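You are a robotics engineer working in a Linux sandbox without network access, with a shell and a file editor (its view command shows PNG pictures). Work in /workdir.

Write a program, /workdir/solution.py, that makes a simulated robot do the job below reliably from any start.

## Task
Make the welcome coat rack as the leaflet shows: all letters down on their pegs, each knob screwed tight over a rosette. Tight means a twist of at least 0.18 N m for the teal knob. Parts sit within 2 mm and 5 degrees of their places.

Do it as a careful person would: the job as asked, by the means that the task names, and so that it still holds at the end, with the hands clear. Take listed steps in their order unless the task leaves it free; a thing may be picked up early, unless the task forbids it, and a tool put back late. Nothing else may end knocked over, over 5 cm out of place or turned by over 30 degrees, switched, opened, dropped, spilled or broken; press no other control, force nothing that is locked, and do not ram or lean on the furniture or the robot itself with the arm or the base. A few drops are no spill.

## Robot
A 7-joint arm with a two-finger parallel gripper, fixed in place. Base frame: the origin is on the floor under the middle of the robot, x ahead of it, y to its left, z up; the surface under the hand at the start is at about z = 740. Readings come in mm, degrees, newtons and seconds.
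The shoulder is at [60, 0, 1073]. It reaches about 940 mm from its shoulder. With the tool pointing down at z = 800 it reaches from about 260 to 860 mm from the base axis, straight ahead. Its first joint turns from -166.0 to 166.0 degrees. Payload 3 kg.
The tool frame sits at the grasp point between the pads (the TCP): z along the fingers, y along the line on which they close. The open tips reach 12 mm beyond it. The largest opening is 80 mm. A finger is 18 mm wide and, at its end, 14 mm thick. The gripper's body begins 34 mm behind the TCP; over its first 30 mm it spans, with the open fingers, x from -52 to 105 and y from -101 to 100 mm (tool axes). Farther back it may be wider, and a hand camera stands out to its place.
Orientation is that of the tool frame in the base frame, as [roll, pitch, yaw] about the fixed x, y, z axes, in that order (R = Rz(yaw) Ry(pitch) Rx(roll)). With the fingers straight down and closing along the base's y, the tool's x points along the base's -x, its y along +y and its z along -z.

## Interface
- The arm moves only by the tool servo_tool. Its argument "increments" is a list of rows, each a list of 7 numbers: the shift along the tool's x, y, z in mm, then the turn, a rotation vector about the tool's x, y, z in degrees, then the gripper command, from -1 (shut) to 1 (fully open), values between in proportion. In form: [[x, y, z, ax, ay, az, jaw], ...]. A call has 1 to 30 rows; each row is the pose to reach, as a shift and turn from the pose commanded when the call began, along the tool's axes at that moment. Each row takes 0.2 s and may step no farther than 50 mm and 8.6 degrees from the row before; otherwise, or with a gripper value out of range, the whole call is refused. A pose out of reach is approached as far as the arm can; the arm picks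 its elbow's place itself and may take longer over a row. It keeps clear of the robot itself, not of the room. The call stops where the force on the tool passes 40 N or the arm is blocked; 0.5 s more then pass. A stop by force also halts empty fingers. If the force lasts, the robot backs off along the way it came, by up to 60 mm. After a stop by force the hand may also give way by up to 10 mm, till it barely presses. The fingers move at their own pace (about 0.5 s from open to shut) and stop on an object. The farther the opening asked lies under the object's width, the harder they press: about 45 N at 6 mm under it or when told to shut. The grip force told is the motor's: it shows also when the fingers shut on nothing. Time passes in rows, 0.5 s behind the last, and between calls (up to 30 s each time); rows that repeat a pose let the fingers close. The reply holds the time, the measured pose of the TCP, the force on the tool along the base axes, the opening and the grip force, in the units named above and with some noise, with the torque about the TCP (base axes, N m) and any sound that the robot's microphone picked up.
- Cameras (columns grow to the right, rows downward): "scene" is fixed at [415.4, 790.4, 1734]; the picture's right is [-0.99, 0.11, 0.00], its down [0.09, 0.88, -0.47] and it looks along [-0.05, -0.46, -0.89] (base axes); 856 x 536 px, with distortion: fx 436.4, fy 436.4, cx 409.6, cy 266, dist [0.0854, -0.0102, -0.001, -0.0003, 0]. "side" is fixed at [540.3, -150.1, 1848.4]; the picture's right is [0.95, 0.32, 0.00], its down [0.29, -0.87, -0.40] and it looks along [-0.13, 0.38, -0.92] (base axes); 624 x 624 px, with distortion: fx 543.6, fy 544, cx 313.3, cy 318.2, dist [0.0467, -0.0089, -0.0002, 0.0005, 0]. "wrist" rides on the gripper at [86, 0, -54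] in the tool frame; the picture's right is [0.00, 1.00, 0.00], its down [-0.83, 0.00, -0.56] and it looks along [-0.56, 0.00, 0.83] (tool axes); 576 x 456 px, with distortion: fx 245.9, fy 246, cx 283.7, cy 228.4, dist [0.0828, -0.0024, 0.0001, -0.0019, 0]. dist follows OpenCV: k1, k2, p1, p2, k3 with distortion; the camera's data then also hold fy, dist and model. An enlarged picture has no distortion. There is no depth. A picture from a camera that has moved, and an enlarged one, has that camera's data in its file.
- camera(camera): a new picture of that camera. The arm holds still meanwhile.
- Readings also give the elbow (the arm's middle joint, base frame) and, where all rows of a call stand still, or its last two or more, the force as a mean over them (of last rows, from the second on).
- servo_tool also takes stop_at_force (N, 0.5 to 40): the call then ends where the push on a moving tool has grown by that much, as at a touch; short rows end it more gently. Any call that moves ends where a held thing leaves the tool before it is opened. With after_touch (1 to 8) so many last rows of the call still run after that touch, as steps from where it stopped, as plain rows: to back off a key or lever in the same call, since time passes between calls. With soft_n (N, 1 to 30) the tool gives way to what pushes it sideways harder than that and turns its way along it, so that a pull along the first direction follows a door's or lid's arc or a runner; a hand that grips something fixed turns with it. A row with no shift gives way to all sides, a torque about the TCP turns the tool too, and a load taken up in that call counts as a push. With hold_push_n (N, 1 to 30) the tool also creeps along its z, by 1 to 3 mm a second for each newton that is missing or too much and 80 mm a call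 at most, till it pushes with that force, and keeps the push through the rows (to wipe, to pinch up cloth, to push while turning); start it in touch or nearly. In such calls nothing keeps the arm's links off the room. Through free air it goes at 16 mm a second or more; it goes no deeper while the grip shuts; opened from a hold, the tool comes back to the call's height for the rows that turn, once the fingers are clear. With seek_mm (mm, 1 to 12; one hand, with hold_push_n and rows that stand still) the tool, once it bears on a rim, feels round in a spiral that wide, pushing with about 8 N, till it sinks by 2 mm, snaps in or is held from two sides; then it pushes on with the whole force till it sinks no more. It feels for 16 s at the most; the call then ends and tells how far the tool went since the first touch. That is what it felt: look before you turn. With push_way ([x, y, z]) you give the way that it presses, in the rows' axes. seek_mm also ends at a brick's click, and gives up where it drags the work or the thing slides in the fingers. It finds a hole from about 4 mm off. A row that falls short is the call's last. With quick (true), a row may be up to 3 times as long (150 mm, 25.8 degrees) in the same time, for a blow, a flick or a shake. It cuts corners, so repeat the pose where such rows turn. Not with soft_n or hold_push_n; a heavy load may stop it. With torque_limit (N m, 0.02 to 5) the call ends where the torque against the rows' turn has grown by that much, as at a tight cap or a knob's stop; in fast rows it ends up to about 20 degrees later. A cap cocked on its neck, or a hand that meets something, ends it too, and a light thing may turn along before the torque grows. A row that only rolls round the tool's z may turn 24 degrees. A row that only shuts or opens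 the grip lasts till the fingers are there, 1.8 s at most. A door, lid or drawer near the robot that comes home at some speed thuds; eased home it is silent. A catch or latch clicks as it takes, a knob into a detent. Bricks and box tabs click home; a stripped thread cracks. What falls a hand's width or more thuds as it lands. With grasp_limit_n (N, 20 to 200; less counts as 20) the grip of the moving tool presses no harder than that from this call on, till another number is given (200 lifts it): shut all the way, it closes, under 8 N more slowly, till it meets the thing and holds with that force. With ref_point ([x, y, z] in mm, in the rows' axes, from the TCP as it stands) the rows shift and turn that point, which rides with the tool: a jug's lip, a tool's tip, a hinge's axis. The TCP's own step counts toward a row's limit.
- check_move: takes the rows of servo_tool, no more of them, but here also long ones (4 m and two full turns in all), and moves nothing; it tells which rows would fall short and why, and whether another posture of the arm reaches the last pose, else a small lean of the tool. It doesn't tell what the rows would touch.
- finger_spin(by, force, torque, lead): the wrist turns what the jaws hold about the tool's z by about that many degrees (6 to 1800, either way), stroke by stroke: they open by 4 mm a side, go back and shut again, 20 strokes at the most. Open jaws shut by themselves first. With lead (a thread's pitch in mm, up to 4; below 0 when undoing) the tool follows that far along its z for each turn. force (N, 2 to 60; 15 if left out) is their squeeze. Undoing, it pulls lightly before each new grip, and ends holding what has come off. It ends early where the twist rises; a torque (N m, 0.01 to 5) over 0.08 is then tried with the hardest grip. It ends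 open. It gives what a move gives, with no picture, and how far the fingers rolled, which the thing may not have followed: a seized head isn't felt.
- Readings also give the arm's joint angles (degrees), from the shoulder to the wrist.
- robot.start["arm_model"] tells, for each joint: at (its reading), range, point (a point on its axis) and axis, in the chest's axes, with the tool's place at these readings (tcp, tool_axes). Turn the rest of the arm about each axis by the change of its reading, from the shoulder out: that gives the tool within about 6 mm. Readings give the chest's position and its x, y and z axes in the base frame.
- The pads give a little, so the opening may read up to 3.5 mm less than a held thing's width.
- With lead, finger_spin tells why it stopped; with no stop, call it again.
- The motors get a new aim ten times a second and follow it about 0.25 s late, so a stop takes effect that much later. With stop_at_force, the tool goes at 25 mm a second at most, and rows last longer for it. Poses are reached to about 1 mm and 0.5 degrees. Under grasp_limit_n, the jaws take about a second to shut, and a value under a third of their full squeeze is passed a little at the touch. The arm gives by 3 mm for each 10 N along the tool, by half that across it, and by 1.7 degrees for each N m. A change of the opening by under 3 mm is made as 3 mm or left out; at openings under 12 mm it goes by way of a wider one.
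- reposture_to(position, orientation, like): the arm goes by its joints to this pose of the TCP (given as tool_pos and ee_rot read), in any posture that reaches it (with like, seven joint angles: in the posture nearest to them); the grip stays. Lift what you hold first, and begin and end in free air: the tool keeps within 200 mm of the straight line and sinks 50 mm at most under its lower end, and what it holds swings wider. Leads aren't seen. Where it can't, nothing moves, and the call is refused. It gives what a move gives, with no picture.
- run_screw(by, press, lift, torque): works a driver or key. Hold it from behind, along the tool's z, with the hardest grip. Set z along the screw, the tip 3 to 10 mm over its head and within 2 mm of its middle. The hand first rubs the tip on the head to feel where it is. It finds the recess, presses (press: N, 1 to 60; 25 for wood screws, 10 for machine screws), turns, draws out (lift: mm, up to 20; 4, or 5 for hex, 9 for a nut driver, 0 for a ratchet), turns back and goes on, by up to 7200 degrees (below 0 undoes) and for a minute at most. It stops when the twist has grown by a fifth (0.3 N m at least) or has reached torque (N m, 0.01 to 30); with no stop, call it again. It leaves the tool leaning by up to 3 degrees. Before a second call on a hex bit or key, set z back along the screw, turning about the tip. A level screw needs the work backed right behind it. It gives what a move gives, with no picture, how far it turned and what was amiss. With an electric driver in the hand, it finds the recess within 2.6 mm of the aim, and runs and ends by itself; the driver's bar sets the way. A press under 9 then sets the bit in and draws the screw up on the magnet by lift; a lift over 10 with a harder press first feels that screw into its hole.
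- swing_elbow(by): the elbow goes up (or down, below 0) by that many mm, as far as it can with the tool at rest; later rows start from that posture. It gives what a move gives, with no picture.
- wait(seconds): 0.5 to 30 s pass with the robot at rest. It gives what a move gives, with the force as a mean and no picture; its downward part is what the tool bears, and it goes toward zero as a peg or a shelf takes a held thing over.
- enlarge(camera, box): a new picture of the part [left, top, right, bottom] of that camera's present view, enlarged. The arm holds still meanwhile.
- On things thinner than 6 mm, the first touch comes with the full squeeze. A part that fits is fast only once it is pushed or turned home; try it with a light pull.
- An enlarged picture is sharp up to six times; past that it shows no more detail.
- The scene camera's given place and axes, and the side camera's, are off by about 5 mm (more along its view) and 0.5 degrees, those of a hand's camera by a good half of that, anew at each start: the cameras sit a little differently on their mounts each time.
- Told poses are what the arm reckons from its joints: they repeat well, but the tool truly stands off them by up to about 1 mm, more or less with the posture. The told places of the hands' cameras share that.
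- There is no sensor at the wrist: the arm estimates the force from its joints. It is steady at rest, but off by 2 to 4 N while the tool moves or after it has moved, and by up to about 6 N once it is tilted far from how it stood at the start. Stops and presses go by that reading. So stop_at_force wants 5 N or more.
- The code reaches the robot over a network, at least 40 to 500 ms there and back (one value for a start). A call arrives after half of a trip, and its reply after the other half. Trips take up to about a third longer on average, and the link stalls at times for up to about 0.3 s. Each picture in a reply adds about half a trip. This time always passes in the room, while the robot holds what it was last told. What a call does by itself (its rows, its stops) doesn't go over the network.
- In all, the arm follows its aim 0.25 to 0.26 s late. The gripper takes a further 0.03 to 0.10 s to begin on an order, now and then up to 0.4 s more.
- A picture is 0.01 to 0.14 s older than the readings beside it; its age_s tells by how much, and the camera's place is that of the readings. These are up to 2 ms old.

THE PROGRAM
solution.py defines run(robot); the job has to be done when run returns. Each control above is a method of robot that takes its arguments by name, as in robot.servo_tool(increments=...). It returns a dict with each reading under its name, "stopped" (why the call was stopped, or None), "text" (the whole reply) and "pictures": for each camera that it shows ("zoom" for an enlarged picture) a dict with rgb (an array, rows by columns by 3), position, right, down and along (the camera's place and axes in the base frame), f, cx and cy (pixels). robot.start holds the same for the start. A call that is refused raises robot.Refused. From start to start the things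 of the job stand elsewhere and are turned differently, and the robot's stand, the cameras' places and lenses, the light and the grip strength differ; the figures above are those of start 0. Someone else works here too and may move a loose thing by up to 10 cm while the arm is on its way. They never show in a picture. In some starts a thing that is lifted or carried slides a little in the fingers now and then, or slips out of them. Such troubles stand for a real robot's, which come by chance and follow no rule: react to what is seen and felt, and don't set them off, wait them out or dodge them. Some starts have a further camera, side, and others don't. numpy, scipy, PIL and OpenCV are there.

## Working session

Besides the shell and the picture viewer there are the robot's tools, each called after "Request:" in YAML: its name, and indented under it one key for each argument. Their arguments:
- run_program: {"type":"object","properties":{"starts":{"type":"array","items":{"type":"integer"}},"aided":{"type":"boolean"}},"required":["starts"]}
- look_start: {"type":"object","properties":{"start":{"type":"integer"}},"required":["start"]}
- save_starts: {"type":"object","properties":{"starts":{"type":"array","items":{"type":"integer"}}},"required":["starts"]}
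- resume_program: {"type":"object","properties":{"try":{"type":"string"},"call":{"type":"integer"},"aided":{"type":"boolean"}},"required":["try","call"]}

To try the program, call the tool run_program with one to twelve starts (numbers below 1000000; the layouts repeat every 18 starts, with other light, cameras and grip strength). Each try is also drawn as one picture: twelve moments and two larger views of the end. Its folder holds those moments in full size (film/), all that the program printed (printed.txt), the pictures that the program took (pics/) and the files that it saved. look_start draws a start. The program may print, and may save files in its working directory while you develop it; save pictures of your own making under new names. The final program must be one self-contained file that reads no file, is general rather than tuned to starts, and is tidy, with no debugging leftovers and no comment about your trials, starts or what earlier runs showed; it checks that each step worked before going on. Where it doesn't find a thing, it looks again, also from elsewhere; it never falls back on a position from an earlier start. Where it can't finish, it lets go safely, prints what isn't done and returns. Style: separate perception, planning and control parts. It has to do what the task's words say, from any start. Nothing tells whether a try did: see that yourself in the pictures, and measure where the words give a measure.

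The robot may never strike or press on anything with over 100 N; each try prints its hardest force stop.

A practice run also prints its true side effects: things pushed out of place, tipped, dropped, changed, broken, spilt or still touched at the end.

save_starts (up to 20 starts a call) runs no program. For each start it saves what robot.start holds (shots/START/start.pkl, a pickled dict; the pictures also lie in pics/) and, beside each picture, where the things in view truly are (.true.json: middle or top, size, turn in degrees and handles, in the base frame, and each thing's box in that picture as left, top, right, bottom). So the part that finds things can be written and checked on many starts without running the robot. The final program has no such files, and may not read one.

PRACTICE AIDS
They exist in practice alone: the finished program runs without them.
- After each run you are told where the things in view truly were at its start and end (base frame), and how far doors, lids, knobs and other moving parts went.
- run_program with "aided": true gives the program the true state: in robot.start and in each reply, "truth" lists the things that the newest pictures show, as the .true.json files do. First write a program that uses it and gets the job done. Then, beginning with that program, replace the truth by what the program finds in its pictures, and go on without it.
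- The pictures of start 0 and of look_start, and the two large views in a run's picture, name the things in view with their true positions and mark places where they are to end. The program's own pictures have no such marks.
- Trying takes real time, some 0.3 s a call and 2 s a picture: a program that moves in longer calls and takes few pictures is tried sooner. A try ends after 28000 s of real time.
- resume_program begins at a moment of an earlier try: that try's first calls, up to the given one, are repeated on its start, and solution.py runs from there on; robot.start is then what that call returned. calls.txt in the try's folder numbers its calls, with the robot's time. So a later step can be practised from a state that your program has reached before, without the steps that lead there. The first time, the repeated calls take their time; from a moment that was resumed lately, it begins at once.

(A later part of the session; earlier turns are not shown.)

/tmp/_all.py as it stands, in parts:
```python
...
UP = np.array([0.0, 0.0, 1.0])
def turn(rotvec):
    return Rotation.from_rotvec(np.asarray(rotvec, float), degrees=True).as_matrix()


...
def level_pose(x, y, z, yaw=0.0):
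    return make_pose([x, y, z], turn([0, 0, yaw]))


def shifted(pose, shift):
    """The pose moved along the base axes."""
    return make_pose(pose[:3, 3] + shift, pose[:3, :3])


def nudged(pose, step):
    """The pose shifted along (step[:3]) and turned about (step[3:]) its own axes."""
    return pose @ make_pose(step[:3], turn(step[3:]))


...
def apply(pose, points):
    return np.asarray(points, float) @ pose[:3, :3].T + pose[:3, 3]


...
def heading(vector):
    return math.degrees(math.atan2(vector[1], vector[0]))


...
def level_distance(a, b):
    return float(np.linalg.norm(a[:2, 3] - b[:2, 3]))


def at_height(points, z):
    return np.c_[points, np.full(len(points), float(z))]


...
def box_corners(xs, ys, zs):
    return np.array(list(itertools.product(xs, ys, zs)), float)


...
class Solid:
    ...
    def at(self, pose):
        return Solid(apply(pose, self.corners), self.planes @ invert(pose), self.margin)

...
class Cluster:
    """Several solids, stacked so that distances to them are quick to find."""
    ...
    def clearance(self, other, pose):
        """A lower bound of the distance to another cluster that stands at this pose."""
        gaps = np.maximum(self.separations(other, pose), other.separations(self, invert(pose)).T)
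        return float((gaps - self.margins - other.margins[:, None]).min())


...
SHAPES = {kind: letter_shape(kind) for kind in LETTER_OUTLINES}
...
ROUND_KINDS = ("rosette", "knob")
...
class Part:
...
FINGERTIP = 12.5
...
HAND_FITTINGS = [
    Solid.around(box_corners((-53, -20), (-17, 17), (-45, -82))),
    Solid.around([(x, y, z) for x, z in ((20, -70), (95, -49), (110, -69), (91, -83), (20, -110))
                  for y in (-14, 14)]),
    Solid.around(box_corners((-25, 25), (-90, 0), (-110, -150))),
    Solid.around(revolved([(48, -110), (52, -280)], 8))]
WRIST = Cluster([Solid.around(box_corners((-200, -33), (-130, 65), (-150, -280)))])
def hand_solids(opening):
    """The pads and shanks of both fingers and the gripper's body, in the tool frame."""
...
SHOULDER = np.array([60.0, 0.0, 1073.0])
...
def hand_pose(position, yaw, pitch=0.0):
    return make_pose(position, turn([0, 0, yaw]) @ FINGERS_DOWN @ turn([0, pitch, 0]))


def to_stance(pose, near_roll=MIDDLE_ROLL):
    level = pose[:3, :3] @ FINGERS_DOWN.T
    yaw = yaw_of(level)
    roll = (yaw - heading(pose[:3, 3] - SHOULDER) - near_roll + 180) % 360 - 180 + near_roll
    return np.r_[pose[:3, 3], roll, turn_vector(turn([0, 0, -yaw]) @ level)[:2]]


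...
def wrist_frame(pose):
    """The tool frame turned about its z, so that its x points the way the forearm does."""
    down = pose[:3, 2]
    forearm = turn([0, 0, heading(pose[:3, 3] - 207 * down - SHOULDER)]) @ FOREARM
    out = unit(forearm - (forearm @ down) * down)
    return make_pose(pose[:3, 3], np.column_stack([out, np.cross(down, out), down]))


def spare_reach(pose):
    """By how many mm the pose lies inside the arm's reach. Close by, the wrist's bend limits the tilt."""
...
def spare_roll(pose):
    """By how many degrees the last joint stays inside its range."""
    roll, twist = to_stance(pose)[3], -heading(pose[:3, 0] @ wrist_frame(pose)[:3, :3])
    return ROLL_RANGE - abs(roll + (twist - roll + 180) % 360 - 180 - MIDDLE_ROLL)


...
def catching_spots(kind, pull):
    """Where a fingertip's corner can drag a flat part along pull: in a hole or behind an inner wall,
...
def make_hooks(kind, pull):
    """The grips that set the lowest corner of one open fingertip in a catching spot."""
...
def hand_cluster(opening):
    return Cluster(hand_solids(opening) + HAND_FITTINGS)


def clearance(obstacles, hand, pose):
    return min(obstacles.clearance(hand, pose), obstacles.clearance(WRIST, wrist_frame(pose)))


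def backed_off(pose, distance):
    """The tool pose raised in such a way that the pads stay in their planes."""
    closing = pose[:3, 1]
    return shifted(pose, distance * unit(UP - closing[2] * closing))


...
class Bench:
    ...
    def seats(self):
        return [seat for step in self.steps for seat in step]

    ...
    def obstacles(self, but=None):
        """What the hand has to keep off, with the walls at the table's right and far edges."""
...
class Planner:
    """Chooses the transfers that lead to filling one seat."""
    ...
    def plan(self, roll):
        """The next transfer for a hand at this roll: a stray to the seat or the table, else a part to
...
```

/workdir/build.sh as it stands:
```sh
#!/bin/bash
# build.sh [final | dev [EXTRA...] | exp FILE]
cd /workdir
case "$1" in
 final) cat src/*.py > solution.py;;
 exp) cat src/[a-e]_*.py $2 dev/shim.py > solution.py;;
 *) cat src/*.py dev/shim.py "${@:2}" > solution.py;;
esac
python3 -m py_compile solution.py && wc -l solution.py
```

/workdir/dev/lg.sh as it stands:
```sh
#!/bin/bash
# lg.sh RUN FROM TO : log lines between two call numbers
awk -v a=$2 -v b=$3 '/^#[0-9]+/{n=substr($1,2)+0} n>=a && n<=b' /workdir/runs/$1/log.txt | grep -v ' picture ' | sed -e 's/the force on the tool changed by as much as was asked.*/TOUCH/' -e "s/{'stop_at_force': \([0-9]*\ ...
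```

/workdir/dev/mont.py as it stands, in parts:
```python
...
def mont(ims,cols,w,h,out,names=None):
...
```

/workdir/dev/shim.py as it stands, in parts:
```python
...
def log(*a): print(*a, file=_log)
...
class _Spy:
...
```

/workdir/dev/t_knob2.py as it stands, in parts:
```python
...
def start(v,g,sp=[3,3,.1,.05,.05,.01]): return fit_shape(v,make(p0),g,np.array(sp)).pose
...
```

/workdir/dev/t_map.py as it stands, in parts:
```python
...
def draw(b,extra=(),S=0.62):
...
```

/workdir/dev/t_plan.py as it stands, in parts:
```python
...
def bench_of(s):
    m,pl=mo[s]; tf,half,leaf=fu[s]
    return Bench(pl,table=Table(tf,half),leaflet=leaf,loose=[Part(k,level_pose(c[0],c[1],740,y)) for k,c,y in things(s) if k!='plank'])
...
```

View /workdir/runs/033_start124/film.png

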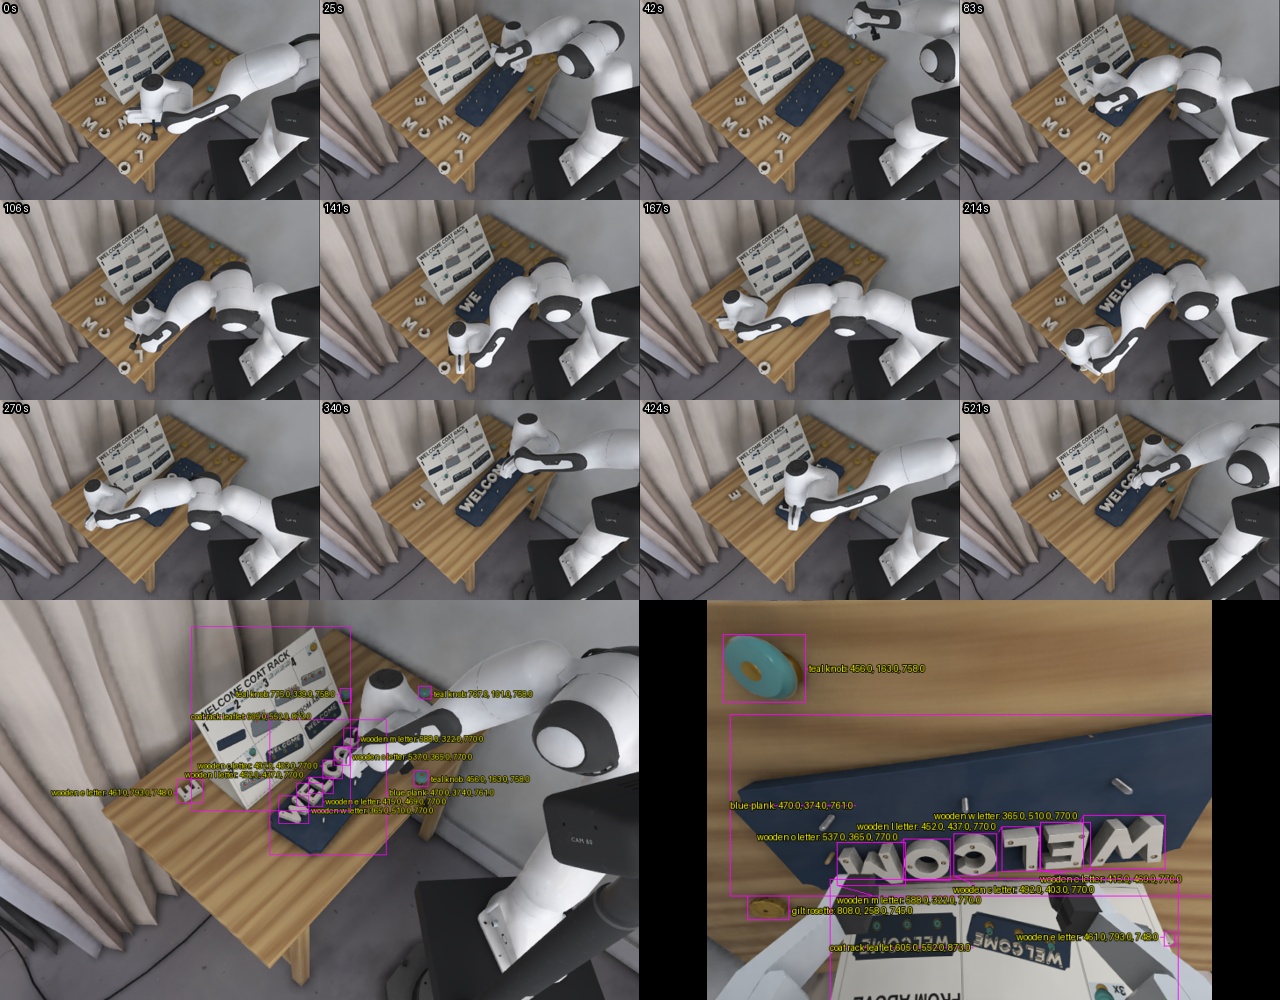

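```bash
cd /workdir/dev; cat > t_124.py <<'EOF'
from t_map import *
b=bench_of(16)
for s in b.seats[:6]: s.filled=True
b.loose=[p for p in b.loose if p.kind in ROUND_KINDS]
p=Part('E',level_pose(461,793,740,36)); b.loose.append(p)
P=Planner(b,b.seats[6]); t0=time.time(); t=P.plan(180); print(time.time()-t0, t and (t.cost,t.grip.hooks,to_stance(t.pick_pose),spare_reach(t.pick_pose),level_distance(t.goal,p.pose)))
ob=b.obstacles(but=p); body=Cluster([SHAPES['E'].solid]); out=heading(p.pose[:3,3]-SHOULDER); allr=[]
for bearing in range(-45,46,15):
    pull=-turn([0,0,out+bearing])[:,0]; rows=[]
    for g in make_hooks('E',pull@p.pose[:3,:2]):
        T=p.pose@g.pose; st=to_stance(T); r=(spare_reach(T),spare_roll(T),ob.clearance(hand_cluster(80.),T),ob.clearance(WRIST,wrist_frame(T)),clearance(ob,hand_cluster(80.),backed_off(T,42)),clearance(ob,hand_cluster(80.),shifted(T,30*pull)))
        rows.append((min(r),*r,st[3],-st[5],st[4])); allr.append((min(r),T))
    rows.sort(reverse=True)
    if rows: print(bearing,len(rows),[int(ob.clearance(body,shifted(p.pose,d*pull))) for d in (0,20,40)],[tuple(int(x) for x in r[1:]) for r in rows[:3]])
T=max(allr,key=lambda x:x[0])[1]
mont([draw(b,[x.at(T).corners for x in hand_solids(80)+HAND_FITTINGS]+[apply(wrist_frame(T),WRIST.corners)])],1,1050,750,'/tmp/m.png')
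EOF
python3 t_124.py
```

```text
0.6382365226745605 None
-45 480 [27, 35, 44] [(-14, 78, 0, -9, -8, -14, 336, 43, 12), (-13, 78, -2, -11, -10, -16, 337, 43, 12), (-12, 78, -3, -11, -11, -16, 337, 43, 12)]
-30 540 [27, 30, 34] [(-12, 41, -6, 3, -11, -1, 348, 35, 6), (-13, 41, -5, 3, -10, 0, 348, 35, 6), (-11, 41, -9, 3, -14, -3, 348, 35, 6)]
-15 540 [27, 25, 23] [(-10, 29, -8, 9, -13, -10, 353, 35, 6), (-9, 28, -11, 8, -15, -13, 353, 35, 6), (-9, 28, -11, 8, -16, -14, 353, 35, 6)]
0 540 [27, 20, 13] [(-14, 42, -3, 2, -8, -13, 348, 35, 6), (-13, 41, -5, 3, -10, -15, 348, 35, 6), (-15, 47, -5, 1, -14, -15, 340, 35, 13)]
15 900 [27, 15, 4] [(-23, 29, -7, 9, -12, -24, 352, 27, 7), (-25, 29, -5, 10, -10, -22, 352, 27, 7), (-10, 29, -8, 9, -13, -25, 353, 35, 6)]
30 1020 [27, 11, -3] [(-16, 3, -16, 6, -21, -39, 367, 27, 7), (-18, -35, -36, 6, -28, -39, 398, 27, 7), (-21, 3, -17, 1, -21, -40, 368, 27, 7)]
45 1140 [27, 8, -9] [(-12, -28, -11, 15, -9, -33, 392, 27, 7), (-10, -16, -8, 16, -11, -35, 382, 27, 7), (3, -27, -17, 27, -20, -44, 382, 35, 6)]
```

View /tmp/m.png

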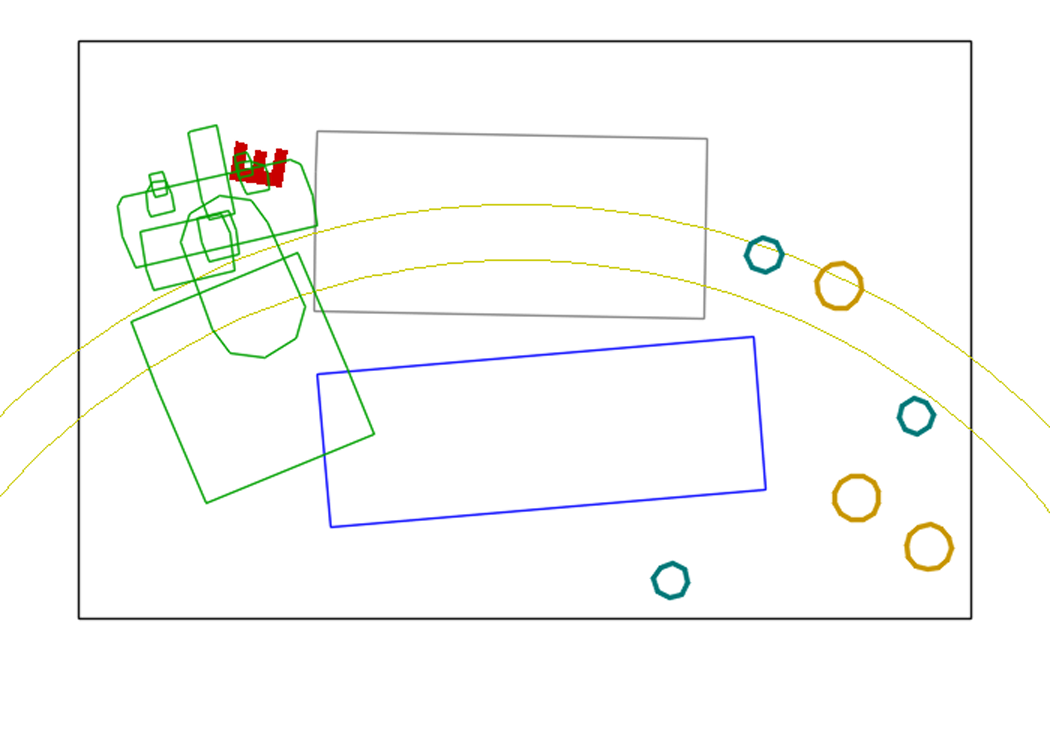

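```bash
cd /workdir/dev; cat > t_124b.py <<'EOF'
from t_map import *
b=bench_of(16)
for s in b.seats[:6]: s.filled=True
b.loose=[p for p in b.loose if p.kind in ROUND_KINDS]
p=Part('E',level_pose(461,793,740,36)); b.loose.append(p)
ob=b.obstacles(but=p); out=heading(p.pose[:3,3]-SHOULDER); rows=[]
pull=-turn([0,0,out-40])[:,0]
spots=apply(p.pose,at_height(catching_spots('E',pull@p.pose[:3,:2]),15)); print(len(spots))
for opening in (0.,80.):
  tips=np.vstack([box_corners((-9,9),(s*opening/2,s*(opening/2+14)),(FINGERTIP,)) for s in (-1,1)])
  for side,tilt,spin in itertools.product(range(-40,41,10),range(25,71,5),range(-180,180,15)):
    R=nudged(hand_pose([0,0,0],out+side,tilt),[0,0,0,0,0,spin])
    c=apply(R,tips); o=np.argsort(c[:,2]); low=c[o[0]]; sharp=c[o[1],2]-low[2]
    for sp in spots:
        T=shifted(R,sp-low); re=spare_reach(T)
        if re<-3: continue
        ro=spare_roll(T)
        if ro<0: continue
        h=hand_cluster(opening); fl=apply(T,h.corners)[:,2].min()-740
        if fl<2: continue
        r=(re,ob.clearance(h,T),ob.clearance(WRIST,wrist_frame(T)),clearance(ob,h,shifted(T,42*UP)),clearance(ob,h,shifted(T,30*pull)))
        rows.append((min(r),(*r,ro,fl,sharp,opening,side,tilt,spin),T,opening))
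rows.sort(key=lambda r:-r[0])
print('reach hand wrist up pulled roll floor sharp opening side tilt spin')
for r in rows[:40]: print([int(x) for x in r[1]])
print(sum(r[0]>0 for r in rows))
_,_,T,op=rows[0]
mont([draw(b,[x.at(T).corners for x in hand_solids(op)+HAND_FITTINGS]+[apply(wrist_frame(T),WRIST.corners)])],1,1050,750,'/tmp/m.png')
EOF
time python3 t_124b.py
```

```text
8
reach hand wrist up pulled roll floor sharp opening side tilt spin
[-2, -19, -18, -19, -22, 6, 3, 5, 0, -20, 40, -120]
[-2, -19, -17, -19, -22, 23, 3, 5, 0, -20, 40, -60]
[-2, -24, -6, -24, -14, 95, 15, 2, 80, 0, 40, -165]
[-2, -24, -6, -24, -14, 54, 15, 2, 80, 0, 40, 15]
[0, -24, -8, -24, -14, 95, 15, 2, 80, 0, 40, -165]
[0, -24, -8, -24, -14, 54, 15, 2, 80, 0, 40, 15]
[-2, -27, 16, -16, -5, 131, 7, 2, 80, 10, 45, -165]
[-2, -27, 16, -16, -5, 18, 15, 2, 80, 10, 45, 15]
[-2, -27, -2, -23, -10, 1, 10, 5, 0, 0, 35, -60]
[-2, -27, -4, -23, -13, 22, 7, 2, 0, -10, 35, -105]
[-2, -28, 25, -18, -8, 3, 15, 2, 80, 10, 50, 15]
[4, -28, -6, -24, -21, 1, 3, 5, 0, 0, 40, -60]
[1, -28, -5, -24, -21, 1, 3, 5, 0, 0, 40, -60]
[0, -29, 16, -18, -7, 132, 7, 2, 80, 10, 45, -165]
[0, -29, 16, -18, -7, 17, 15, 2, 80, 10, 45, 15]
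[0, -29, 26, -21, -10, 2, 15, 2, 80, 10, 50, 15]
[0, -29, 27, -24, -14, 1, 15, 2, 80, 10, 50, 15]
[0, -29, 26, -22, -11, 2, 15, 2, 80, 10, 50, 15]
[0, -30, 16, -19, -8, 132, 7, 2, 80, 10, 45, -165]
[0, -30, 16, -19, -8, 17, 15, 2, 80, 10, 45, 15]
[-2, -30, 19, -30, -19, 150, 15, 2, 80, 20, 40, -165]
[1, -30, -4, -26, -20, 1, 3, 5, 0, 0, 40, -60]
[2, -27, -20, -27, -31, 92, 7, 2, 80, 0, 45, -165]
[2, -27, -20, -27, -31, 57, 15, 2, 80, 0, 45, 15]
[1, -28, -20, -28, -31, 92, 7, 2, 80, 0, 45, -165]
[1, -28, -20, -28, -31, 57, 15, 2, 80, 0, 45, 15]
[-2, -32, 2, -32, -21, 120, 6, 3, 0, -30, 60, -15]
[0, -32, -11, -32, -23, 70, 15, 4, 80, 0, 45, 30]
[-1, -32, 20, -32, -22, 151, 15, 2, 80, 20, 40, -165]
[-2, -32, 10, -32, -22, 26, 15, 2, 80, 10, 35, 15]
[-2, -32, 2, -32, -22, 150, 6, 3, 0, -30, 60, 15]
[-2, -32, 10, -32, -22, 123, 15, 2, 80, 10, 35, -165]
[0, -33, 17, -21, -11, 133, 7, 2, 80, 10, 45, -165]
[0, -33, 17, -21, -11, 16, 15, 2, 80, 10, 45, 15]
[0, -33, 12, -33, -22, 123, 15, 2, 80, 10, 35, -165]
[0, -33, 12, -33, -22, 26, 15, 2, 80, 10, 35, 15]
[0, -33, 0, -33, -22, 150, 6, 3, 0, -30, 60, 15]
[0, -33, -11, -32, -23, 79, 15, 4, 80, 0, 45, -150]
[4, -27, -22, -27, -33, 91, 7, 2, 80, 0, 45, -165]
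[4, -27, -22, -27, -33, 58, 15, 2, 80, 0, 45, 15]
0
real	0m6.114s
user	0m6.178s
sys	0m0.104s
```

```bash
cd /workdir; sed -n 118,166p runs/033_start124/calls.txt | awk '{printf "%s:%s:%s ", $1,$2,$4}'; echo; ls runs/033_start124/pics | sed -n 1,200p | grep png | tr '\n' ' '; cat dev/t_pics.py; cat dev/mont.py; ls runs/033_start124/film; cat runs/033_start124/pics/154_wrist.json
```

```text
118:247.8:servo_tool 119:250.4:servo_tool 120:252.0:servo_tool 121:253.8:servo_tool 122:255.4:servo_tool 123:256.6:servo_tool 124:256.9:camera 125:258.2:servo_tool 126:261.2:servo_tool 127:263.4:servo_tool 128:265.0:servo_tool 129:266.8:servo_tool 130:268.6:servo_tool 131:269.8:servo_tool 132:270.2:camera 133:271.8:servo_tool 134:274.4:servo_tool 135:276.1:servo_tool 136:277.9:servo_tool 137:280.1:servo_tool 138:281.7:servo_tool 139:287.5:servo_tool 140:289.1:servo_tool 141:290.2:servo_tool 142:290.6:camera 143:292.2:servo_tool 144:293.6:servo_tool 145:295.0:servo_tool 146:299.5:servo_tool 147:301.1:servo_tool 148:302.9:servo_tool 149:303.2:camera 150:309.9:servo_tool 151:313.3:servo_tool 152:315.3:servo_tool 153:316.8:servo_tool 154:317.1:camera 155:318.5:servo_tool 156:321.1:servo_tool 157:322.7:servo_tool 158:324.6:servo_tool 159:326.4:servo_tool 160:328.2:servo_tool 161:329.6:servo_tool 162:331.4:servo_tool 163:334.0:servo_tool 164:337.9:reposture_to 165:339.5:reposture_to 166:339.8:camera 
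000_scene.png 000_side.png 000_wrist.png 003_wrist.png 004_scene.png 006_wrist.png 009_wrist.png 011_wrist.png 014_wrist.png 017_wrist.png 019_wrist.png 022_wrist.png 024_wrist.png 027_wrist.png 029_wrist.png 032_wrist.png 039_wrist.png 049_wrist.png 058_wrist.png 062_wrist.png 073_wrist.png 079_wrist.png 083_wrist.png 093_wrist.png 099_wrist.png 103_wrist.png 112_wrist.png 120_wrist.png 124_wrist.png 133_wrist.png 139_wrist.png 144_wrist.png 152_wrist.png 160_wrist.png 172_wrist.png 180_wrist.png 185_wrist.png 199_wrist.png 201_wrist.png 203_wrist.png 205_wrist.png 207_wrist.png 209_wrist.png 215_wrist.png 220_wrist.png 224_wrist.png 227_wrist.png 232_wrist.png 235_wrist.png 237_wrist.png 239_wrist.png 241_wrist.png 243_wrist.png 247_wrist.png 249_wrist.png 251_wrist.png 253_wrist.png 255_wrist.png 257_wrist.png 261_wrist.png 263_wrist.png 265_wrist.png 267_wrist.png 269_wrist.png 271_wrist.png import sys,glob,cv2,json,numpy as np
from mont import mont
run=sys.argv[1]; calls=[l.split() for l in open(f'/workdir/runs/{run}/calls.txt')]
cams=[int(c[0]) for c in calls if c[-1]=='camera']
fs=[f for f in sorted(glob.glob(f'/workdir/runs/{run}/pics/*.png')) if '/000_' not in f]
print(len(cams),len(fs),fs[:2])
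ims=[]
for n in map(int,sys.argv[2:]):
    f=fs[cams.index(n)]; im=cv2.imread(f); cv2.putText(im,f'#{n}',(5,30),0,1,(0,255,255),2); ims.append(im)
mont(ims,3,432,342,'/tmp/m.png')
import pickle,cv2,numpy as np,sys,glob,os
def load(f):
    r=pickle.load(open(f,'rb')); return r,list(r['pictures'].values())[0]
def mont(ims,cols,w,h,out,names=None):
    t=[]
    for i,im in enumerate(ims):
        s=min(w/im.shape[1],h/im.shape[0]); r=cv2.resize(im,None,fx=s,fy=s,interpolation=cv2.INTER_AREA if s<1 else cv2.INTER_CUBIC)
        c=np.zeros((h,w,3),np.uint8); c[:min(h,r.shape[0]),:min(w,r.shape[1])]=r[:h,:w]
        if names: cv2.putText(c,names[i],(3,16),0,0.55,(0,255,255),1)
        t.append(c)
    while len(t)%cols: t.append(np.zeros((h,w,3),np.uint8))
    cv2.imwrite(out,np.vstack([np.hstack(t[i:i+cols]) for i in range(0,len(t),cols)]))
if __name__=='__main__':
    out,cols,w,h=sys.argv[1],*map(int,sys.argv[2:5]); fs=sys.argv[5:]
    ims=[cv2.imread(f) if f.endswith('png') else load(f)[1]['rgb'][:,:,::-1] for f in fs]
    mont(ims,cols,w,h,out,[os.path.basename(f)[:-4] for f in fs])
00_0s.png
01_25s.png
02_42s.png
03_83s.png
04_106s.png
05_141s.png
06_167s.png
07_214s.png
08_270s.png
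09_340s.png
10_424s.png
11_521s.pngcat: runs/033_start124/pics/154_wrist.json: No such file or directory
```

```bash
cd /workdir; cat > dev/exp/probe124.py <<'EOF'

# ---- experiment: repeat the last E's pick slowly, with the truth after each step
def run(robot):
    robot = _Spy(robot)
    def show(tag):
        r = robot.camera(camera='side')
        log(tag, [(t['name'], t['centre'], t['yaw']) for t in r.get('truth', []) if ' e ' in t['name'] and t['centre'][1] > 600])
    log({k: v for k, v in robot.start.items() if k not in ('pictures', 'truth', 'arm_model', 'text')})
    show('start')
EOF
cat src/[a-e]_*.py dev/shim.py dev/exp/probe124.py > solution.py; cd dev; python3 t_pics.py 033_start124 149 154 166 181 186 192
```

```text
62 62 ['/workdir/runs/033_start124/pics/003_wrist.png', '/workdir/runs/033_start124/pics/004_scene.png']
```

View /tmp/m.png

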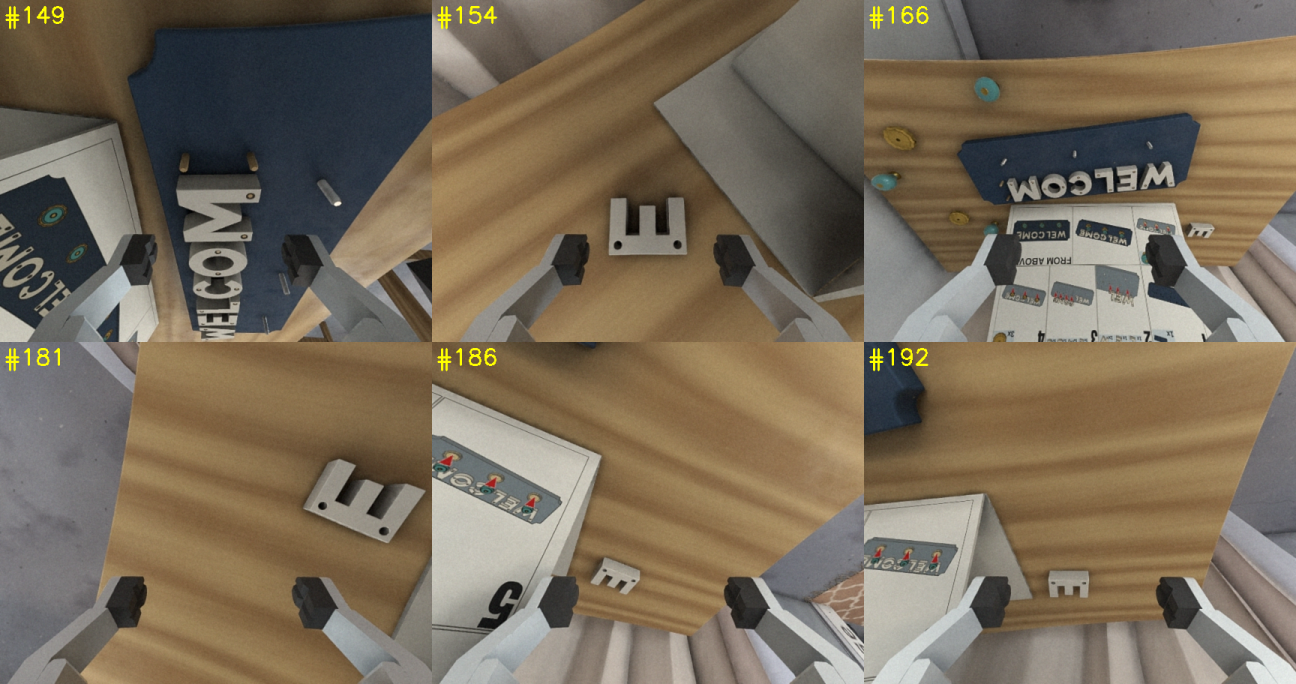

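Request:
resume_program:
  try: "033_start124"
  call: 157
  aided: true

```text
start 124: the program crashed; ended at 323 s after 0 calls; force stops 0; side effects: rack letter6 is still touched; picture: runs/036_start124/film.png
truly, at the start (base frame, mm): blue plank middle [470.0, 374.0, 761.0], turned -40.0 degrees; wooden w letter middle [287.0, 633.0, 748.0], turned 122.0 degrees; wooden e letter middle [193.0, 536.0, 748.0], turned 147.0 degrees; wooden l letter middle [99.0, 565.0, 748.0], turned 89.0 degrees; wooden c letter middle [231.0, 732.0, 748.0], turned -9.0 degrees; wooden o letter middle [46.0, 631.0, 748.0], turned -37.0 degrees; wooden m letter middle [285.0, 808.0, 748.0], turned -127.0 degrees; wooden e letter middle [422.0, 760.0, 748.0], turned 9.0 degrees; gilt rosette middle [677.0, -8.0, 745.0], turned -19.0 degrees; gilt rosette middle [660.0, 84.0, 745.0], turned 120.0 degrees; gilt rosette middle [808.0, 258.0, 745.0], turned -146.0 degrees; teal knob middle [456.0, 163.0, 758.0], turned 174.0 degrees; teal knob middle [775.0, 339.0, 758.0], turned 3.0 degrees; teal knob middle [767.0, 101.0, 758.0], turned 51.0 degrees
truly, at the end (base frame, mm): blue plank middle [470.0, 374.0, 761.0], turned -40.0 degrees; wooden w letter middle [365.0, 510.0, 770.0], turned -40.0 degrees; wooden e letter middle [415.0, 469.0, 770.0], turned -40.0 degrees; wooden l letter middle [452.0, 437.0, 770.0], turned -40.0 degrees; wooden c letter middle [492.0, 403.0, 770.0], turned -40.0 degrees; wooden o letter middle [537.0, 365.0, 770.0], turned -40.0 degrees; wooden m letter middle [588.0, 322.0, 770.0], turned -40.0 degrees; wooden e letter middle [422.0, 760.0, 748.0], turned 9.0 degrees; gilt rosette middle [677.0, -8.0, 745.0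], turned -19.0 degrees; gilt rosette middle [660.0, 84.0, 745.0], turned 120.0 degrees; gilt rosette middle [808.0, 258.0, 745.0], turned -146.0 degrees; teal knob middle [456.0, 163.0, 758.0], turned 174.0 degrees; teal knob middle [775.0, 339.0, 758.0], turned 3.0 degrees; teal knob middle [767.0, 101.0, 758.0], turned 51.0 degrees; coat rack leaflet middle [605.0, 552.0, 873.0], turned -47.0 degrees
Traceback (most recent call last):
  File "solution.py", line 1550, in <module>
    _run = run
           ^^^
NameError: name 'run' is not defined
```

```bash
cd /workdir; cat > dev/exp/probe124.py <<'EOF'

# ---- experiment: readings at a moment
def run(robot):
    print({k: v for k, v in robot.start.items() if k in ('tool_pos','ee_rot','ft_force','finger_gap','grip_force','joint angles','stopped')}, robot.start['text'][-400:])
    r = robot.camera(camera='wrist')
    print([(t['name'], t['centre'], t['yaw']) for t in r.get('truth', []) if ' e ' in t['name'] and t['centre'][1] > 600])
EOF
./build.sh exp dev/exp/probe124.py
```

```text
1558 solution.py
```

Request:
resume_program:
  try: "033_start124"
  call: 158
  aided: true

```text
start 124: the program ran to its end; ended at 325 s after 1 calls; force stops 0; side effects: rack letter6 is still touched; picture: runs/037_start124/film.png
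truly, at the start (base frame, mm): blue plank middle [470.0, 374.0, 761.0], turned -40.0 degrees; wooden w letter middle [287.0, 633.0, 748.0], turned 122.0 degrees; wooden e letter middle [193.0, 536.0, 748.0], turned 147.0 degrees; wooden l letter middle [99.0, 565.0, 748.0], turned 89.0 degrees; wooden c letter middle [231.0, 732.0, 748.0], turned -9.0 degrees; wooden o letter middle [46.0, 631.0, 748.0], turned -37.0 degrees; wooden m letter middle [285.0, 808.0, 748.0], turned -127.0 degrees; wooden e letter middle [422.0, 760.0, 748.0], turned 9.0 degrees; gilt rosette middle [677.0, -8.0, 745.0], turned -19.0 degrees; gilt rosette middle [660.0, 84.0, 745.0], turned 120.0 degrees; gilt rosette middle [808.0, 258.0, 745.0], turned -146.0 degrees; teal knob middle [456.0, 163.0, 758.0], turned 174.0 degrees; teal knob middle [775.0, 339.0, 758.0], turned 3.0 degrees; teal knob middle [767.0, 101.0, 758.0], turned 51.0 degrees
truly, at the end (base frame, mm): blue plank middle [470.0, 374.0, 761.0], turned -40.0 degrees; wooden w letter middle [365.0, 510.0, 770.0], turned -40.0 degrees; wooden e letter middle [415.0, 469.0, 770.0], turned -40.0 degrees; wooden l letter middle [452.0, 437.0, 770.0], turned -40.0 degrees; wooden c letter middle [492.0, 403.0, 770.0], turned -40.0 degrees; wooden o letter middle [537.0, 365.0, 770.0], turned -40.0 degrees; wooden m letter middle [588.0, 322.0, 770.0], turned -40.0 degrees; wooden e letter middle [422.0, 760.0, 790.0], turned 9.0 degrees; gilt rosette middle [677.0, -8.0, 745.0], turned -19.0 degrees; gilt rosette middle [660.0, 84.0, 745.0], turned 120.0 degrees; gilt rosette middle [808.0, 258.0, 745.0], turned -146.0 degrees; teal knob middle [456.0, 163.0, 758.0], turned 174.0 degrees; teal knob middle [775.0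, 339.0, 758.0], turned 3.0 degrees; teal knob middle [767.0, 101.0, 758.0], turned 51.0 degrees; coat rack leaflet middle [605.0, 552.0, 873.0], turned -47.0 degrees
{'stopped': None, 'tool_pos': [406.6, 758.1, 799.8], 'ee_rot': [179.6, -46.9, 9.1], 'ft_force': [-0.3, 1.4, -0.4], 'finger_gap': 55.5, 'grip_force': 26.3, 'joint angles': [71.9, 70.1, -1.3, 54.3, -58.6, 48.0, -78.9]} 5
tool_pos: [406.6, 758.1, 799.8]
ee_rot: [179.6, -46.9, 9.1]
ft_force: [-0.3, 1.4, -0.4]
moment: [-0.1, 0.15, -0.17]
finger_gap: 55.5
grip_force: 26.3
joint angles: [71.9, 70.1, -1.3, 54.3, -58.6, 48.0, -78.9]
elbow: [162.9, 307.9, 1103.2]
joints allow a turn about the tool's z of: [210.0, -130.0]
chest position: [-0.1, -0.0, 1073.1]
chest axes: [[1.0, 0.0, 0.0], [0.0, 1.0, 0.0], [0.0, 0.0, 1.0]]
[('wooden e letter', [422.0, 760.0, 790.0], 9.0)]
```

Request:
resume_program:
  try: "033_start124"
  call: 159
  aided: true

```text
start 124: the program ran to its end; ended at 327 s after 1 calls; force stops 0; side effects: none; picture: runs/038_start124/film.png
truly, at the start (base frame, mm): blue plank middle [470.0, 374.0, 761.0], turned -40.0 degrees; wooden w letter middle [287.0, 633.0, 748.0], turned 122.0 degrees; wooden e letter middle [193.0, 536.0, 748.0], turned 147.0 degrees; wooden l letter middle [99.0, 565.0, 748.0], turned 89.0 degrees; wooden c letter middle [231.0, 732.0, 748.0], turned -9.0 degrees; wooden o letter middle [46.0, 631.0, 748.0], turned -37.0 degrees; wooden m letter middle [285.0, 808.0, 748.0], turned -127.0 degrees; wooden e letter middle [422.0, 760.0, 748.0], turned 9.0 degrees; gilt rosette middle [677.0, -8.0, 745.0], turned -19.0 degrees; gilt rosette middle [660.0, 84.0, 745.0], turned 120.0 degrees; gilt rosette middle [808.0, 258.0, 745.0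], turned -146.0 degrees; teal knob middle [456.0, 163.0, 758.0], turned 174.0 degrees; teal knob middle [775.0, 339.0, 758.0], turned 3.0 degrees; teal knob middle [767.0, 101.0, 758.0], turned 51.0 degrees
truly, at the end (base frame, mm): blue plank middle [470.0, 374.0, 761.0], turned -40.0 degrees; wooden w letter middle [365.0, 510.0, 770.0], turned -40.0 degrees; wooden e letter middle [415.0, 469.0, 770.0], turned -40.0 degrees; wooden l letter middle [452.0, 437.0, 770.0], turned -40.0 degrees; wooden c letter middle [492.0, 403.0, 770.0], turned -40.0 degrees; wooden o letter middle [537.0, 365.0, 770.0], turned -40.0 degrees; wooden m letter middle [588.0, 322.0, 770.0], turned -40.0 degrees; wooden e letter middle [424.0, 761.0, 748.0], turned 11.0 degrees; gilt rosette middle [677.0, -8.0, 745.0], turned -19.0 degrees; gilt rosette middle [660.0, 84.0, 745.0], turned 120.0 degrees; gilt rosette middle [808.0, 258.0, 745.0], turned -146.0 degrees; teal knob middle [456.0, 163.0, 758.0], turned 174.0 degrees; teal knob middle [775.0, 339.0, 758.0], turned 3.0 degrees; teal knob middle [767.0, 101.0, 758.0], turned 51.0 degrees; coat rack leaflet middle [605.0, 552.0, 873.0], turned -47.0 degrees
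{'stopped': None, 'tool_pos': [406.5, 758.2, 799.8], 'ee_rot': [179.6, -46.9, 9.1], 'ft_force': [-0.4, 1.6, -0.2], 'finger_gap': 67.5, 'grip_force': 0.1, 'joint angles': [71.9, 70.1, -1.4, 54.3, -58.6, 48.0, -78.9]} 
ee_rot: [179.6, -46.9, 9.1]
ft_force: [-0.4, 1.6, -0.2]
mean force: [-0.27, 1.57, -0.24]
moment: [-0.11, 0.14, -0.18]
finger_gap: 67.5
grip_force: 0.1
joint angles: [71.9, 70.1, -1.4, 54.3, -58.6, 48.0, -78.9]
elbow: [163.2, 308.1, 1103.2]
joints allow a turn about the tool's z of: [210.0, -130.0]
chest position: [-0.1, -0.0, 1073.1]
chest axes: [[1.0, 0.0, 0.0], [0.0, 1.0, 0.0], [0.0, 0.0, 1.0]]
[('wooden e letter', [424.0, 761.0, 748.0], 11.0)]
```

Request:
resume_program:
  try: "033_start124"
  call: 158
  aided: false

```text
start 124: the program ran to its end; ended at 325 s after 1 calls; force stops 0; side effects: rack letter6 is still touched; picture: runs/039_start124/film.png
truly, at the start (base frame, mm): blue plank middle [470.0, 374.0, 761.0], turned -40.0 degrees; wooden w letter middle [287.0, 633.0, 748.0], turned 122.0 degrees; wooden e letter middle [193.0, 536.0, 748.0], turned 147.0 degrees; wooden l letter middle [99.0, 565.0, 748.0], turned 89.0 degrees; wooden c letter middle [231.0, 732.0, 748.0], turned -9.0 degrees; wooden o letter middle [46.0, 631.0, 748.0], turned -37.0 degrees; wooden m letter middle [285.0, 808.0, 748.0], turned -127.0 degrees; wooden e letter middle [422.0, 760.0, 748.0], turned 9.0 degrees; gilt rosette middle [677.0, -8.0, 745.0], turned -19.0 degrees; gilt rosette middle [660.0, 84.0, 745.0], turned 120.0 degrees; gilt rosette middle [808.0, 258.0, 745.0], turned -146.0 degrees; teal knob middle [456.0, 163.0, 758.0], turned 174.0 degrees; teal knob middle [775.0, 339.0, 758.0], turned 3.0 degrees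; teal knob middle [767.0, 101.0, 758.0], turned 51.0 degrees
truly, at the end (base frame, mm): blue plank middle [470.0, 374.0, 761.0], turned -40.0 degrees; wooden w letter middle [365.0, 510.0, 770.0], turned -40.0 degrees; wooden e letter middle [415.0, 469.0, 770.0], turned -40.0 degrees; wooden l letter middle [452.0, 437.0, 770.0], turned -40.0 degrees; wooden c letter middle [492.0, 403.0, 770.0], turned -40.0 degrees; wooden o letter middle [537.0, 365.0, 770.0], turned -40.0 degrees; wooden m letter middle [588.0, 322.0, 770.0], turned -40.0 degrees; wooden e letter middle [422.0, 760.0, 790.0], turned 9.0 degrees; gilt rosette middle [677.0, -8.0, 745.0], turned -19.0 degrees; gilt rosette middle [660.0, 84.0, 745.0], turned 120.0 degrees; gilt rosette middle [808.0, 258.0, 745.0], turned -146.0 degrees; teal knob middle [456.0, 163.0, 758.0], turned 174.0 degrees; teal knob middle [775.0, 339.0, 758.0], turned 3.0 degrees; teal knob middle [767.0, 101.0, 758.0], turned 51.0 degrees; coat rack leaflet middle [605.0, 552.0, 873.0], turned -47.0 degrees
{'stopped': None, 'tool_pos': [406.6, 758.1, 799.8], 'ee_rot': [179.6, -46.9, 9.1], 'ft_force': [-0.3, 1.4, -0.4], 'finger_gap': 55.5, 'grip_force': 26.3, 'joint angles': [71.9, 70.1, -1.3, 54.3, -58.6, 48.0, -78.9]} 5
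tool_pos: [406.6, 758.1, 799.8]
ee_rot: [179.6, -46.9, 9.1]
ft_force: [-0.3, 1.4, -0.4]
moment: [-0.1, 0.15, -0.17]
finger_gap: 55.5
grip_force: 26.3
joint angles: [71.9, 70.1, -1.3, 54.3, -58.6, 48.0, -78.9]
elbow: [162.9, 307.9, 1103.2]
joints allow a turn about the tool's z of: [210.0, -130.0]
chest position: [-0.1, -0.0, 1073.1]
chest axes: [[1.0, 0.0, 0.0], [0.0, 1.0, 0.0], [0.0, 0.0, 1.0]]
[]
```

```bash
cd /workdir; ./build.sh dev; cat runs/039_start124/calls.txt | tail -8; cat runs/038_start124/calls.txt | tail -4
```

```text
1979 solution.py
152 315.3 s servo_tool
153 316.8 s servo_tool
154 317.1 s camera
155 318.5 s servo_tool
156 321.1 s servo_tool
157 322.7 s servo_tool
158 324.5 s servo_tool
159 324.7 s camera
157 322.7 s servo_tool
158 324.5 s servo_tool
159 326.0 s servo_tool
160 326.3 s camera
```

Request:
run_program:
  starts: [124]
  aided: true

```text
start 124: the program ran to its end; ended at 1254 s after 392 calls; force stops 0; side effects: none; picture: runs/040_start124/film.png
truly, at the start (base frame, mm): blue plank middle [470.0, 374.0, 761.0], turned -40.0 degrees; wooden w letter middle [287.0, 633.0, 748.0], turned 122.0 degrees; wooden e letter middle [193.0, 536.0, 748.0], turned 147.0 degrees; wooden l letter middle [99.0, 565.0, 748.0], turned 89.0 degrees; wooden c letter middle [231.0, 732.0, 748.0], turned -9.0 degrees; wooden o letter middle [46.0, 631.0, 748.0], turned -37.0 degrees; wooden m letter middle [285.0, 808.0, 748.0], turned -127.0 degrees; wooden e letter middle [422.0, 760.0, 748.0], turned 9.0 degrees; gilt rosette middle [677.0, -8.0, 745.0], turned -19.0 degrees; gilt rosette middle [660.0, 84.0, 745.0], turned 120.0 degrees; gilt rosette middle [808.0, 258.0, 745.0], turned -146.0 degrees; teal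 knob middle [456.0, 163.0, 758.0], turned 174.0 degrees; teal knob middle [775.0, 339.0, 758.0], turned 3.0 degrees; teal knob middle [767.0, 101.0, 758.0], turned 51.0 degrees
truly, at the end (base frame, mm): blue plank middle [470.0, 371.0, 761.0], turned -40.0 degrees; wooden w letter middle [364.0, 507.0, 770.0], turned -40.0 degrees; wooden e letter middle [413.0, 466.0, 770.0], turned -40.0 degrees; wooden l letter middle [451.0, 434.0, 770.0], turned -40.0 degrees; wooden c letter middle [491.0, 401.0, 770.0], turned -40.0 degrees; wooden o letter middle [536.0, 363.0, 770.0], turned -40.0 degrees; wooden m letter middle [588.0, 320.0, 770.0], turned -40.0 degrees; wooden e letter middle [634.0, 281.0, 770.0], turned -40.0 degrees; gilt rosette middle [444.0, 341.0, 767.0], turned 50.0 degrees; gilt rosette middle [332.0, 433.0, 767.0], turned -130.0 degrees; gilt rosette middle [556.0, 248.0, 767.0], turned -130.0 degrees; teal knob middle [333.0, 434.0, 790.0], turned -160.0 degrees; teal knob middle [555.0, 248.0, 790.0], turned -114.0 degrees; teal knob middle [444.0, 341.0, 790.0], turned 107.0 degrees; coat rack leaflet middle [605.0, 552.0, 873.0], turned -47.0 degrees
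#72 carry_out: stopped in row 4: the held thing left the tool; the commanded pose is 
#174 thread_on: stopped in row 6: the held thing left the tool; the commanded pose is 
The coat rack is finished.
```

```bash
cd /workdir; cat dev/drops.py; grep -l "left the tool" runs/*/log.txt | wc -l; dev/lg.sh 040_start124 68 76 200; dev/lg.sh 040_start124 170 176 200
```

```text
from lib import *
import re,ast
def drops(pattern):
    out=[]
    for d in sorted(glob.glob(f'/workdir/runs/{pattern}')):
        for l in open(d+'/log.txt'):
            if l.startswith('DROP'):
                _,k,a,b,c,x=l.split(' ',5); a,b,c=int(a),int(b),int(c); run=os.path.basename(d)
                have=lambda lo,hi:[n for n in range(lo+1,hi+1) if os.path.exists(f'{d}/v{n:04d}.pkl')]
                out.append(dict(run=run,kind=k,far=have(a,b),near=have(b,c),truth=ast.literal_eval(x.strip())))
    return out
def bench_at(run,n):
    b=pickle.load(open(f'/workdir/runs/{run}/v{n:04d}.pkl','rb'))['bench']
    B=Bench(b['plank'],table=Table(*b['table']),leaflet=b['leaflet'],loose=[Part(k,p) for k,p in b['loose']])
    for s,f in zip(B.seats,b['filled']): s.filled=f
    B.hint=b['hint']; return B
def crop(v,c,r=55,size=200):
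    p=v.project(np.array([c],float))[0]; h=r*v.focal[0]/np.linalg.norm(v.eye-c); s=size/2/h
    M=np.array([[s,0,size/2-s*p[0]],[0,s,size/2-s*p[1]]]); return cv2.warpAffine(v.rgb[:,:,::-1],M,(size,size),flags=cv2.INTER_CUBIC),M
if __name__=='__main__':
    ims=[]
    for d in drops(sys.argv[1]):
        c=np.array(d['truth']['centre']); ns=[d['far'][-1]]+d['near']; ns+=[ns[-1]]*(4-len(ns))
        for n in ns[:4]:
            im=crop(load(d['run'],n),c,size=160)[0]; cv2.putText(im,f"{d['kind']} {d['truth']['tilt']} #{n}",(2,12),0,.4,(0,255,255)); ims.append(im)
    mont(ims,8,160,160,'/tmp/m.png')
12
   fit L 0.93/138 [-0.39 -1.31 -0.05 -0.   -0.02  0.09] at [ 99.01 564.67 740.83]
>> carry_out L seat cost 3.5 from [ 99. 554. 756. 183.  -0.  -0.] to [443. 444. 778.  91.   1.  -0.] width 56
#69 t136.0 n2  [98.7 553.4 786.1] [-179.7 -0.3 -91.1] F [0.3 0.4 2.1] gap 68.4 j [80 30 5 125 -7 26 2]
#70 t138.6 n9 f10 [97.9 553.8 755.1] [179.8 0.0 -91.6] F [-3.1 0.0 2.4] gap 68.4 j [80 34 5 124 -7 22 3]
#71 t140.2 n3  [97.9 553.8 755.2] [179.8 0.1 -91.6] F [-3.0 0.2 2.6] gap 55.8 j [80 34 5 124 -7 22 3]
#72 t141.7 n5  [98.7 553.5 793.0] [179.8 0.2 -91.7] F [1.0 -0.5 -0.4] gap 0.0 j [79 29 6 125 -6 26 2] stopped in row 4: the held thing left the tool
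!! SETBACK stopped in row 4: the held thing left the tool
>> recover 
#73 t143.4 n3  [98.8 553.4 792.9] [179.8 0.2 -91.7] F [1.0 -0.1 0.1] gap 67.8 j [79 29 6 125 -6 26 2]
#74 t145.2 n5  [98.9 553.3 834.9] [179.8 0.2 -91.7] F [-1.1 0.1 0.5] gap 67.8 j [78 23 8 126 -6 30 1]
>> park 
#75 t146.6 n3  [98.8 553.6 900.5] [179.8 0.2 -91.7] F [-2.5 0.7 -0.4] gap 67.8 j [77 16 9 126 -4 38 0]
#76 t148.0 n3  [139.3 523.1 899.7] [179.8 0.2 -96.1] F [-1.3 1.9 2.3] gap 67.8 j [73 12 8 132 -2 36 -1]
#170 t334.4 n3  [285.0 732.4 756.5] [-179.8 -0.1 -127.7] F [-0.5 1.0 2.1] gap 55.5 j [83 67 -16 61 18 55 13]
#171 t336.2 n5  [285.1 732.5 797.7] [-179.8 -0.1 -127.7] F [-1.4 -0.9 3.1] gap 55.5 j [84 62 -18 63 19 57 13]
>> thread_on 
#172 t338.4 n3  [285.0 732.4 825.1] [-179.8 -0.1 -127.7] F [-0.9 1.4 -0.9] gap 55.5 j [84 60 -18 64 18 59 13]
#173 t340.0 n4  [270.5 684.6 823.5] [-179.8 -0.1 -127.7] F [0.2 2.4 0.8] gap 55.5 j [88 49 -18 84 18 50 11]
#174 t341.7 n26  [342.0 604.1 823.7] [179.8 0.2 -107.6] F [-0.6 0.9 1.0] gap 0.0 j [80 41 -17 99 16 42 -18] stopped in row 6: the held thing left the tool
!! SETBACK stopped in row 6: the held thing left the tool
>> recover 
#175 t343.5 n3  [341.7 604.3 824.1] [179.7 0.2 -107.5] F [0.5 0.0 1.7] gap 67.5 j [80 41 -17 99 16 42 -18]
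>> park 
#176 t344.9 n3  [341.8 603.8 900.0] [179.7 0.2 -107.5] F [0.1 0.6 0.8] gap 67.5 j [81 33 -18 100 13 49 -16]
```

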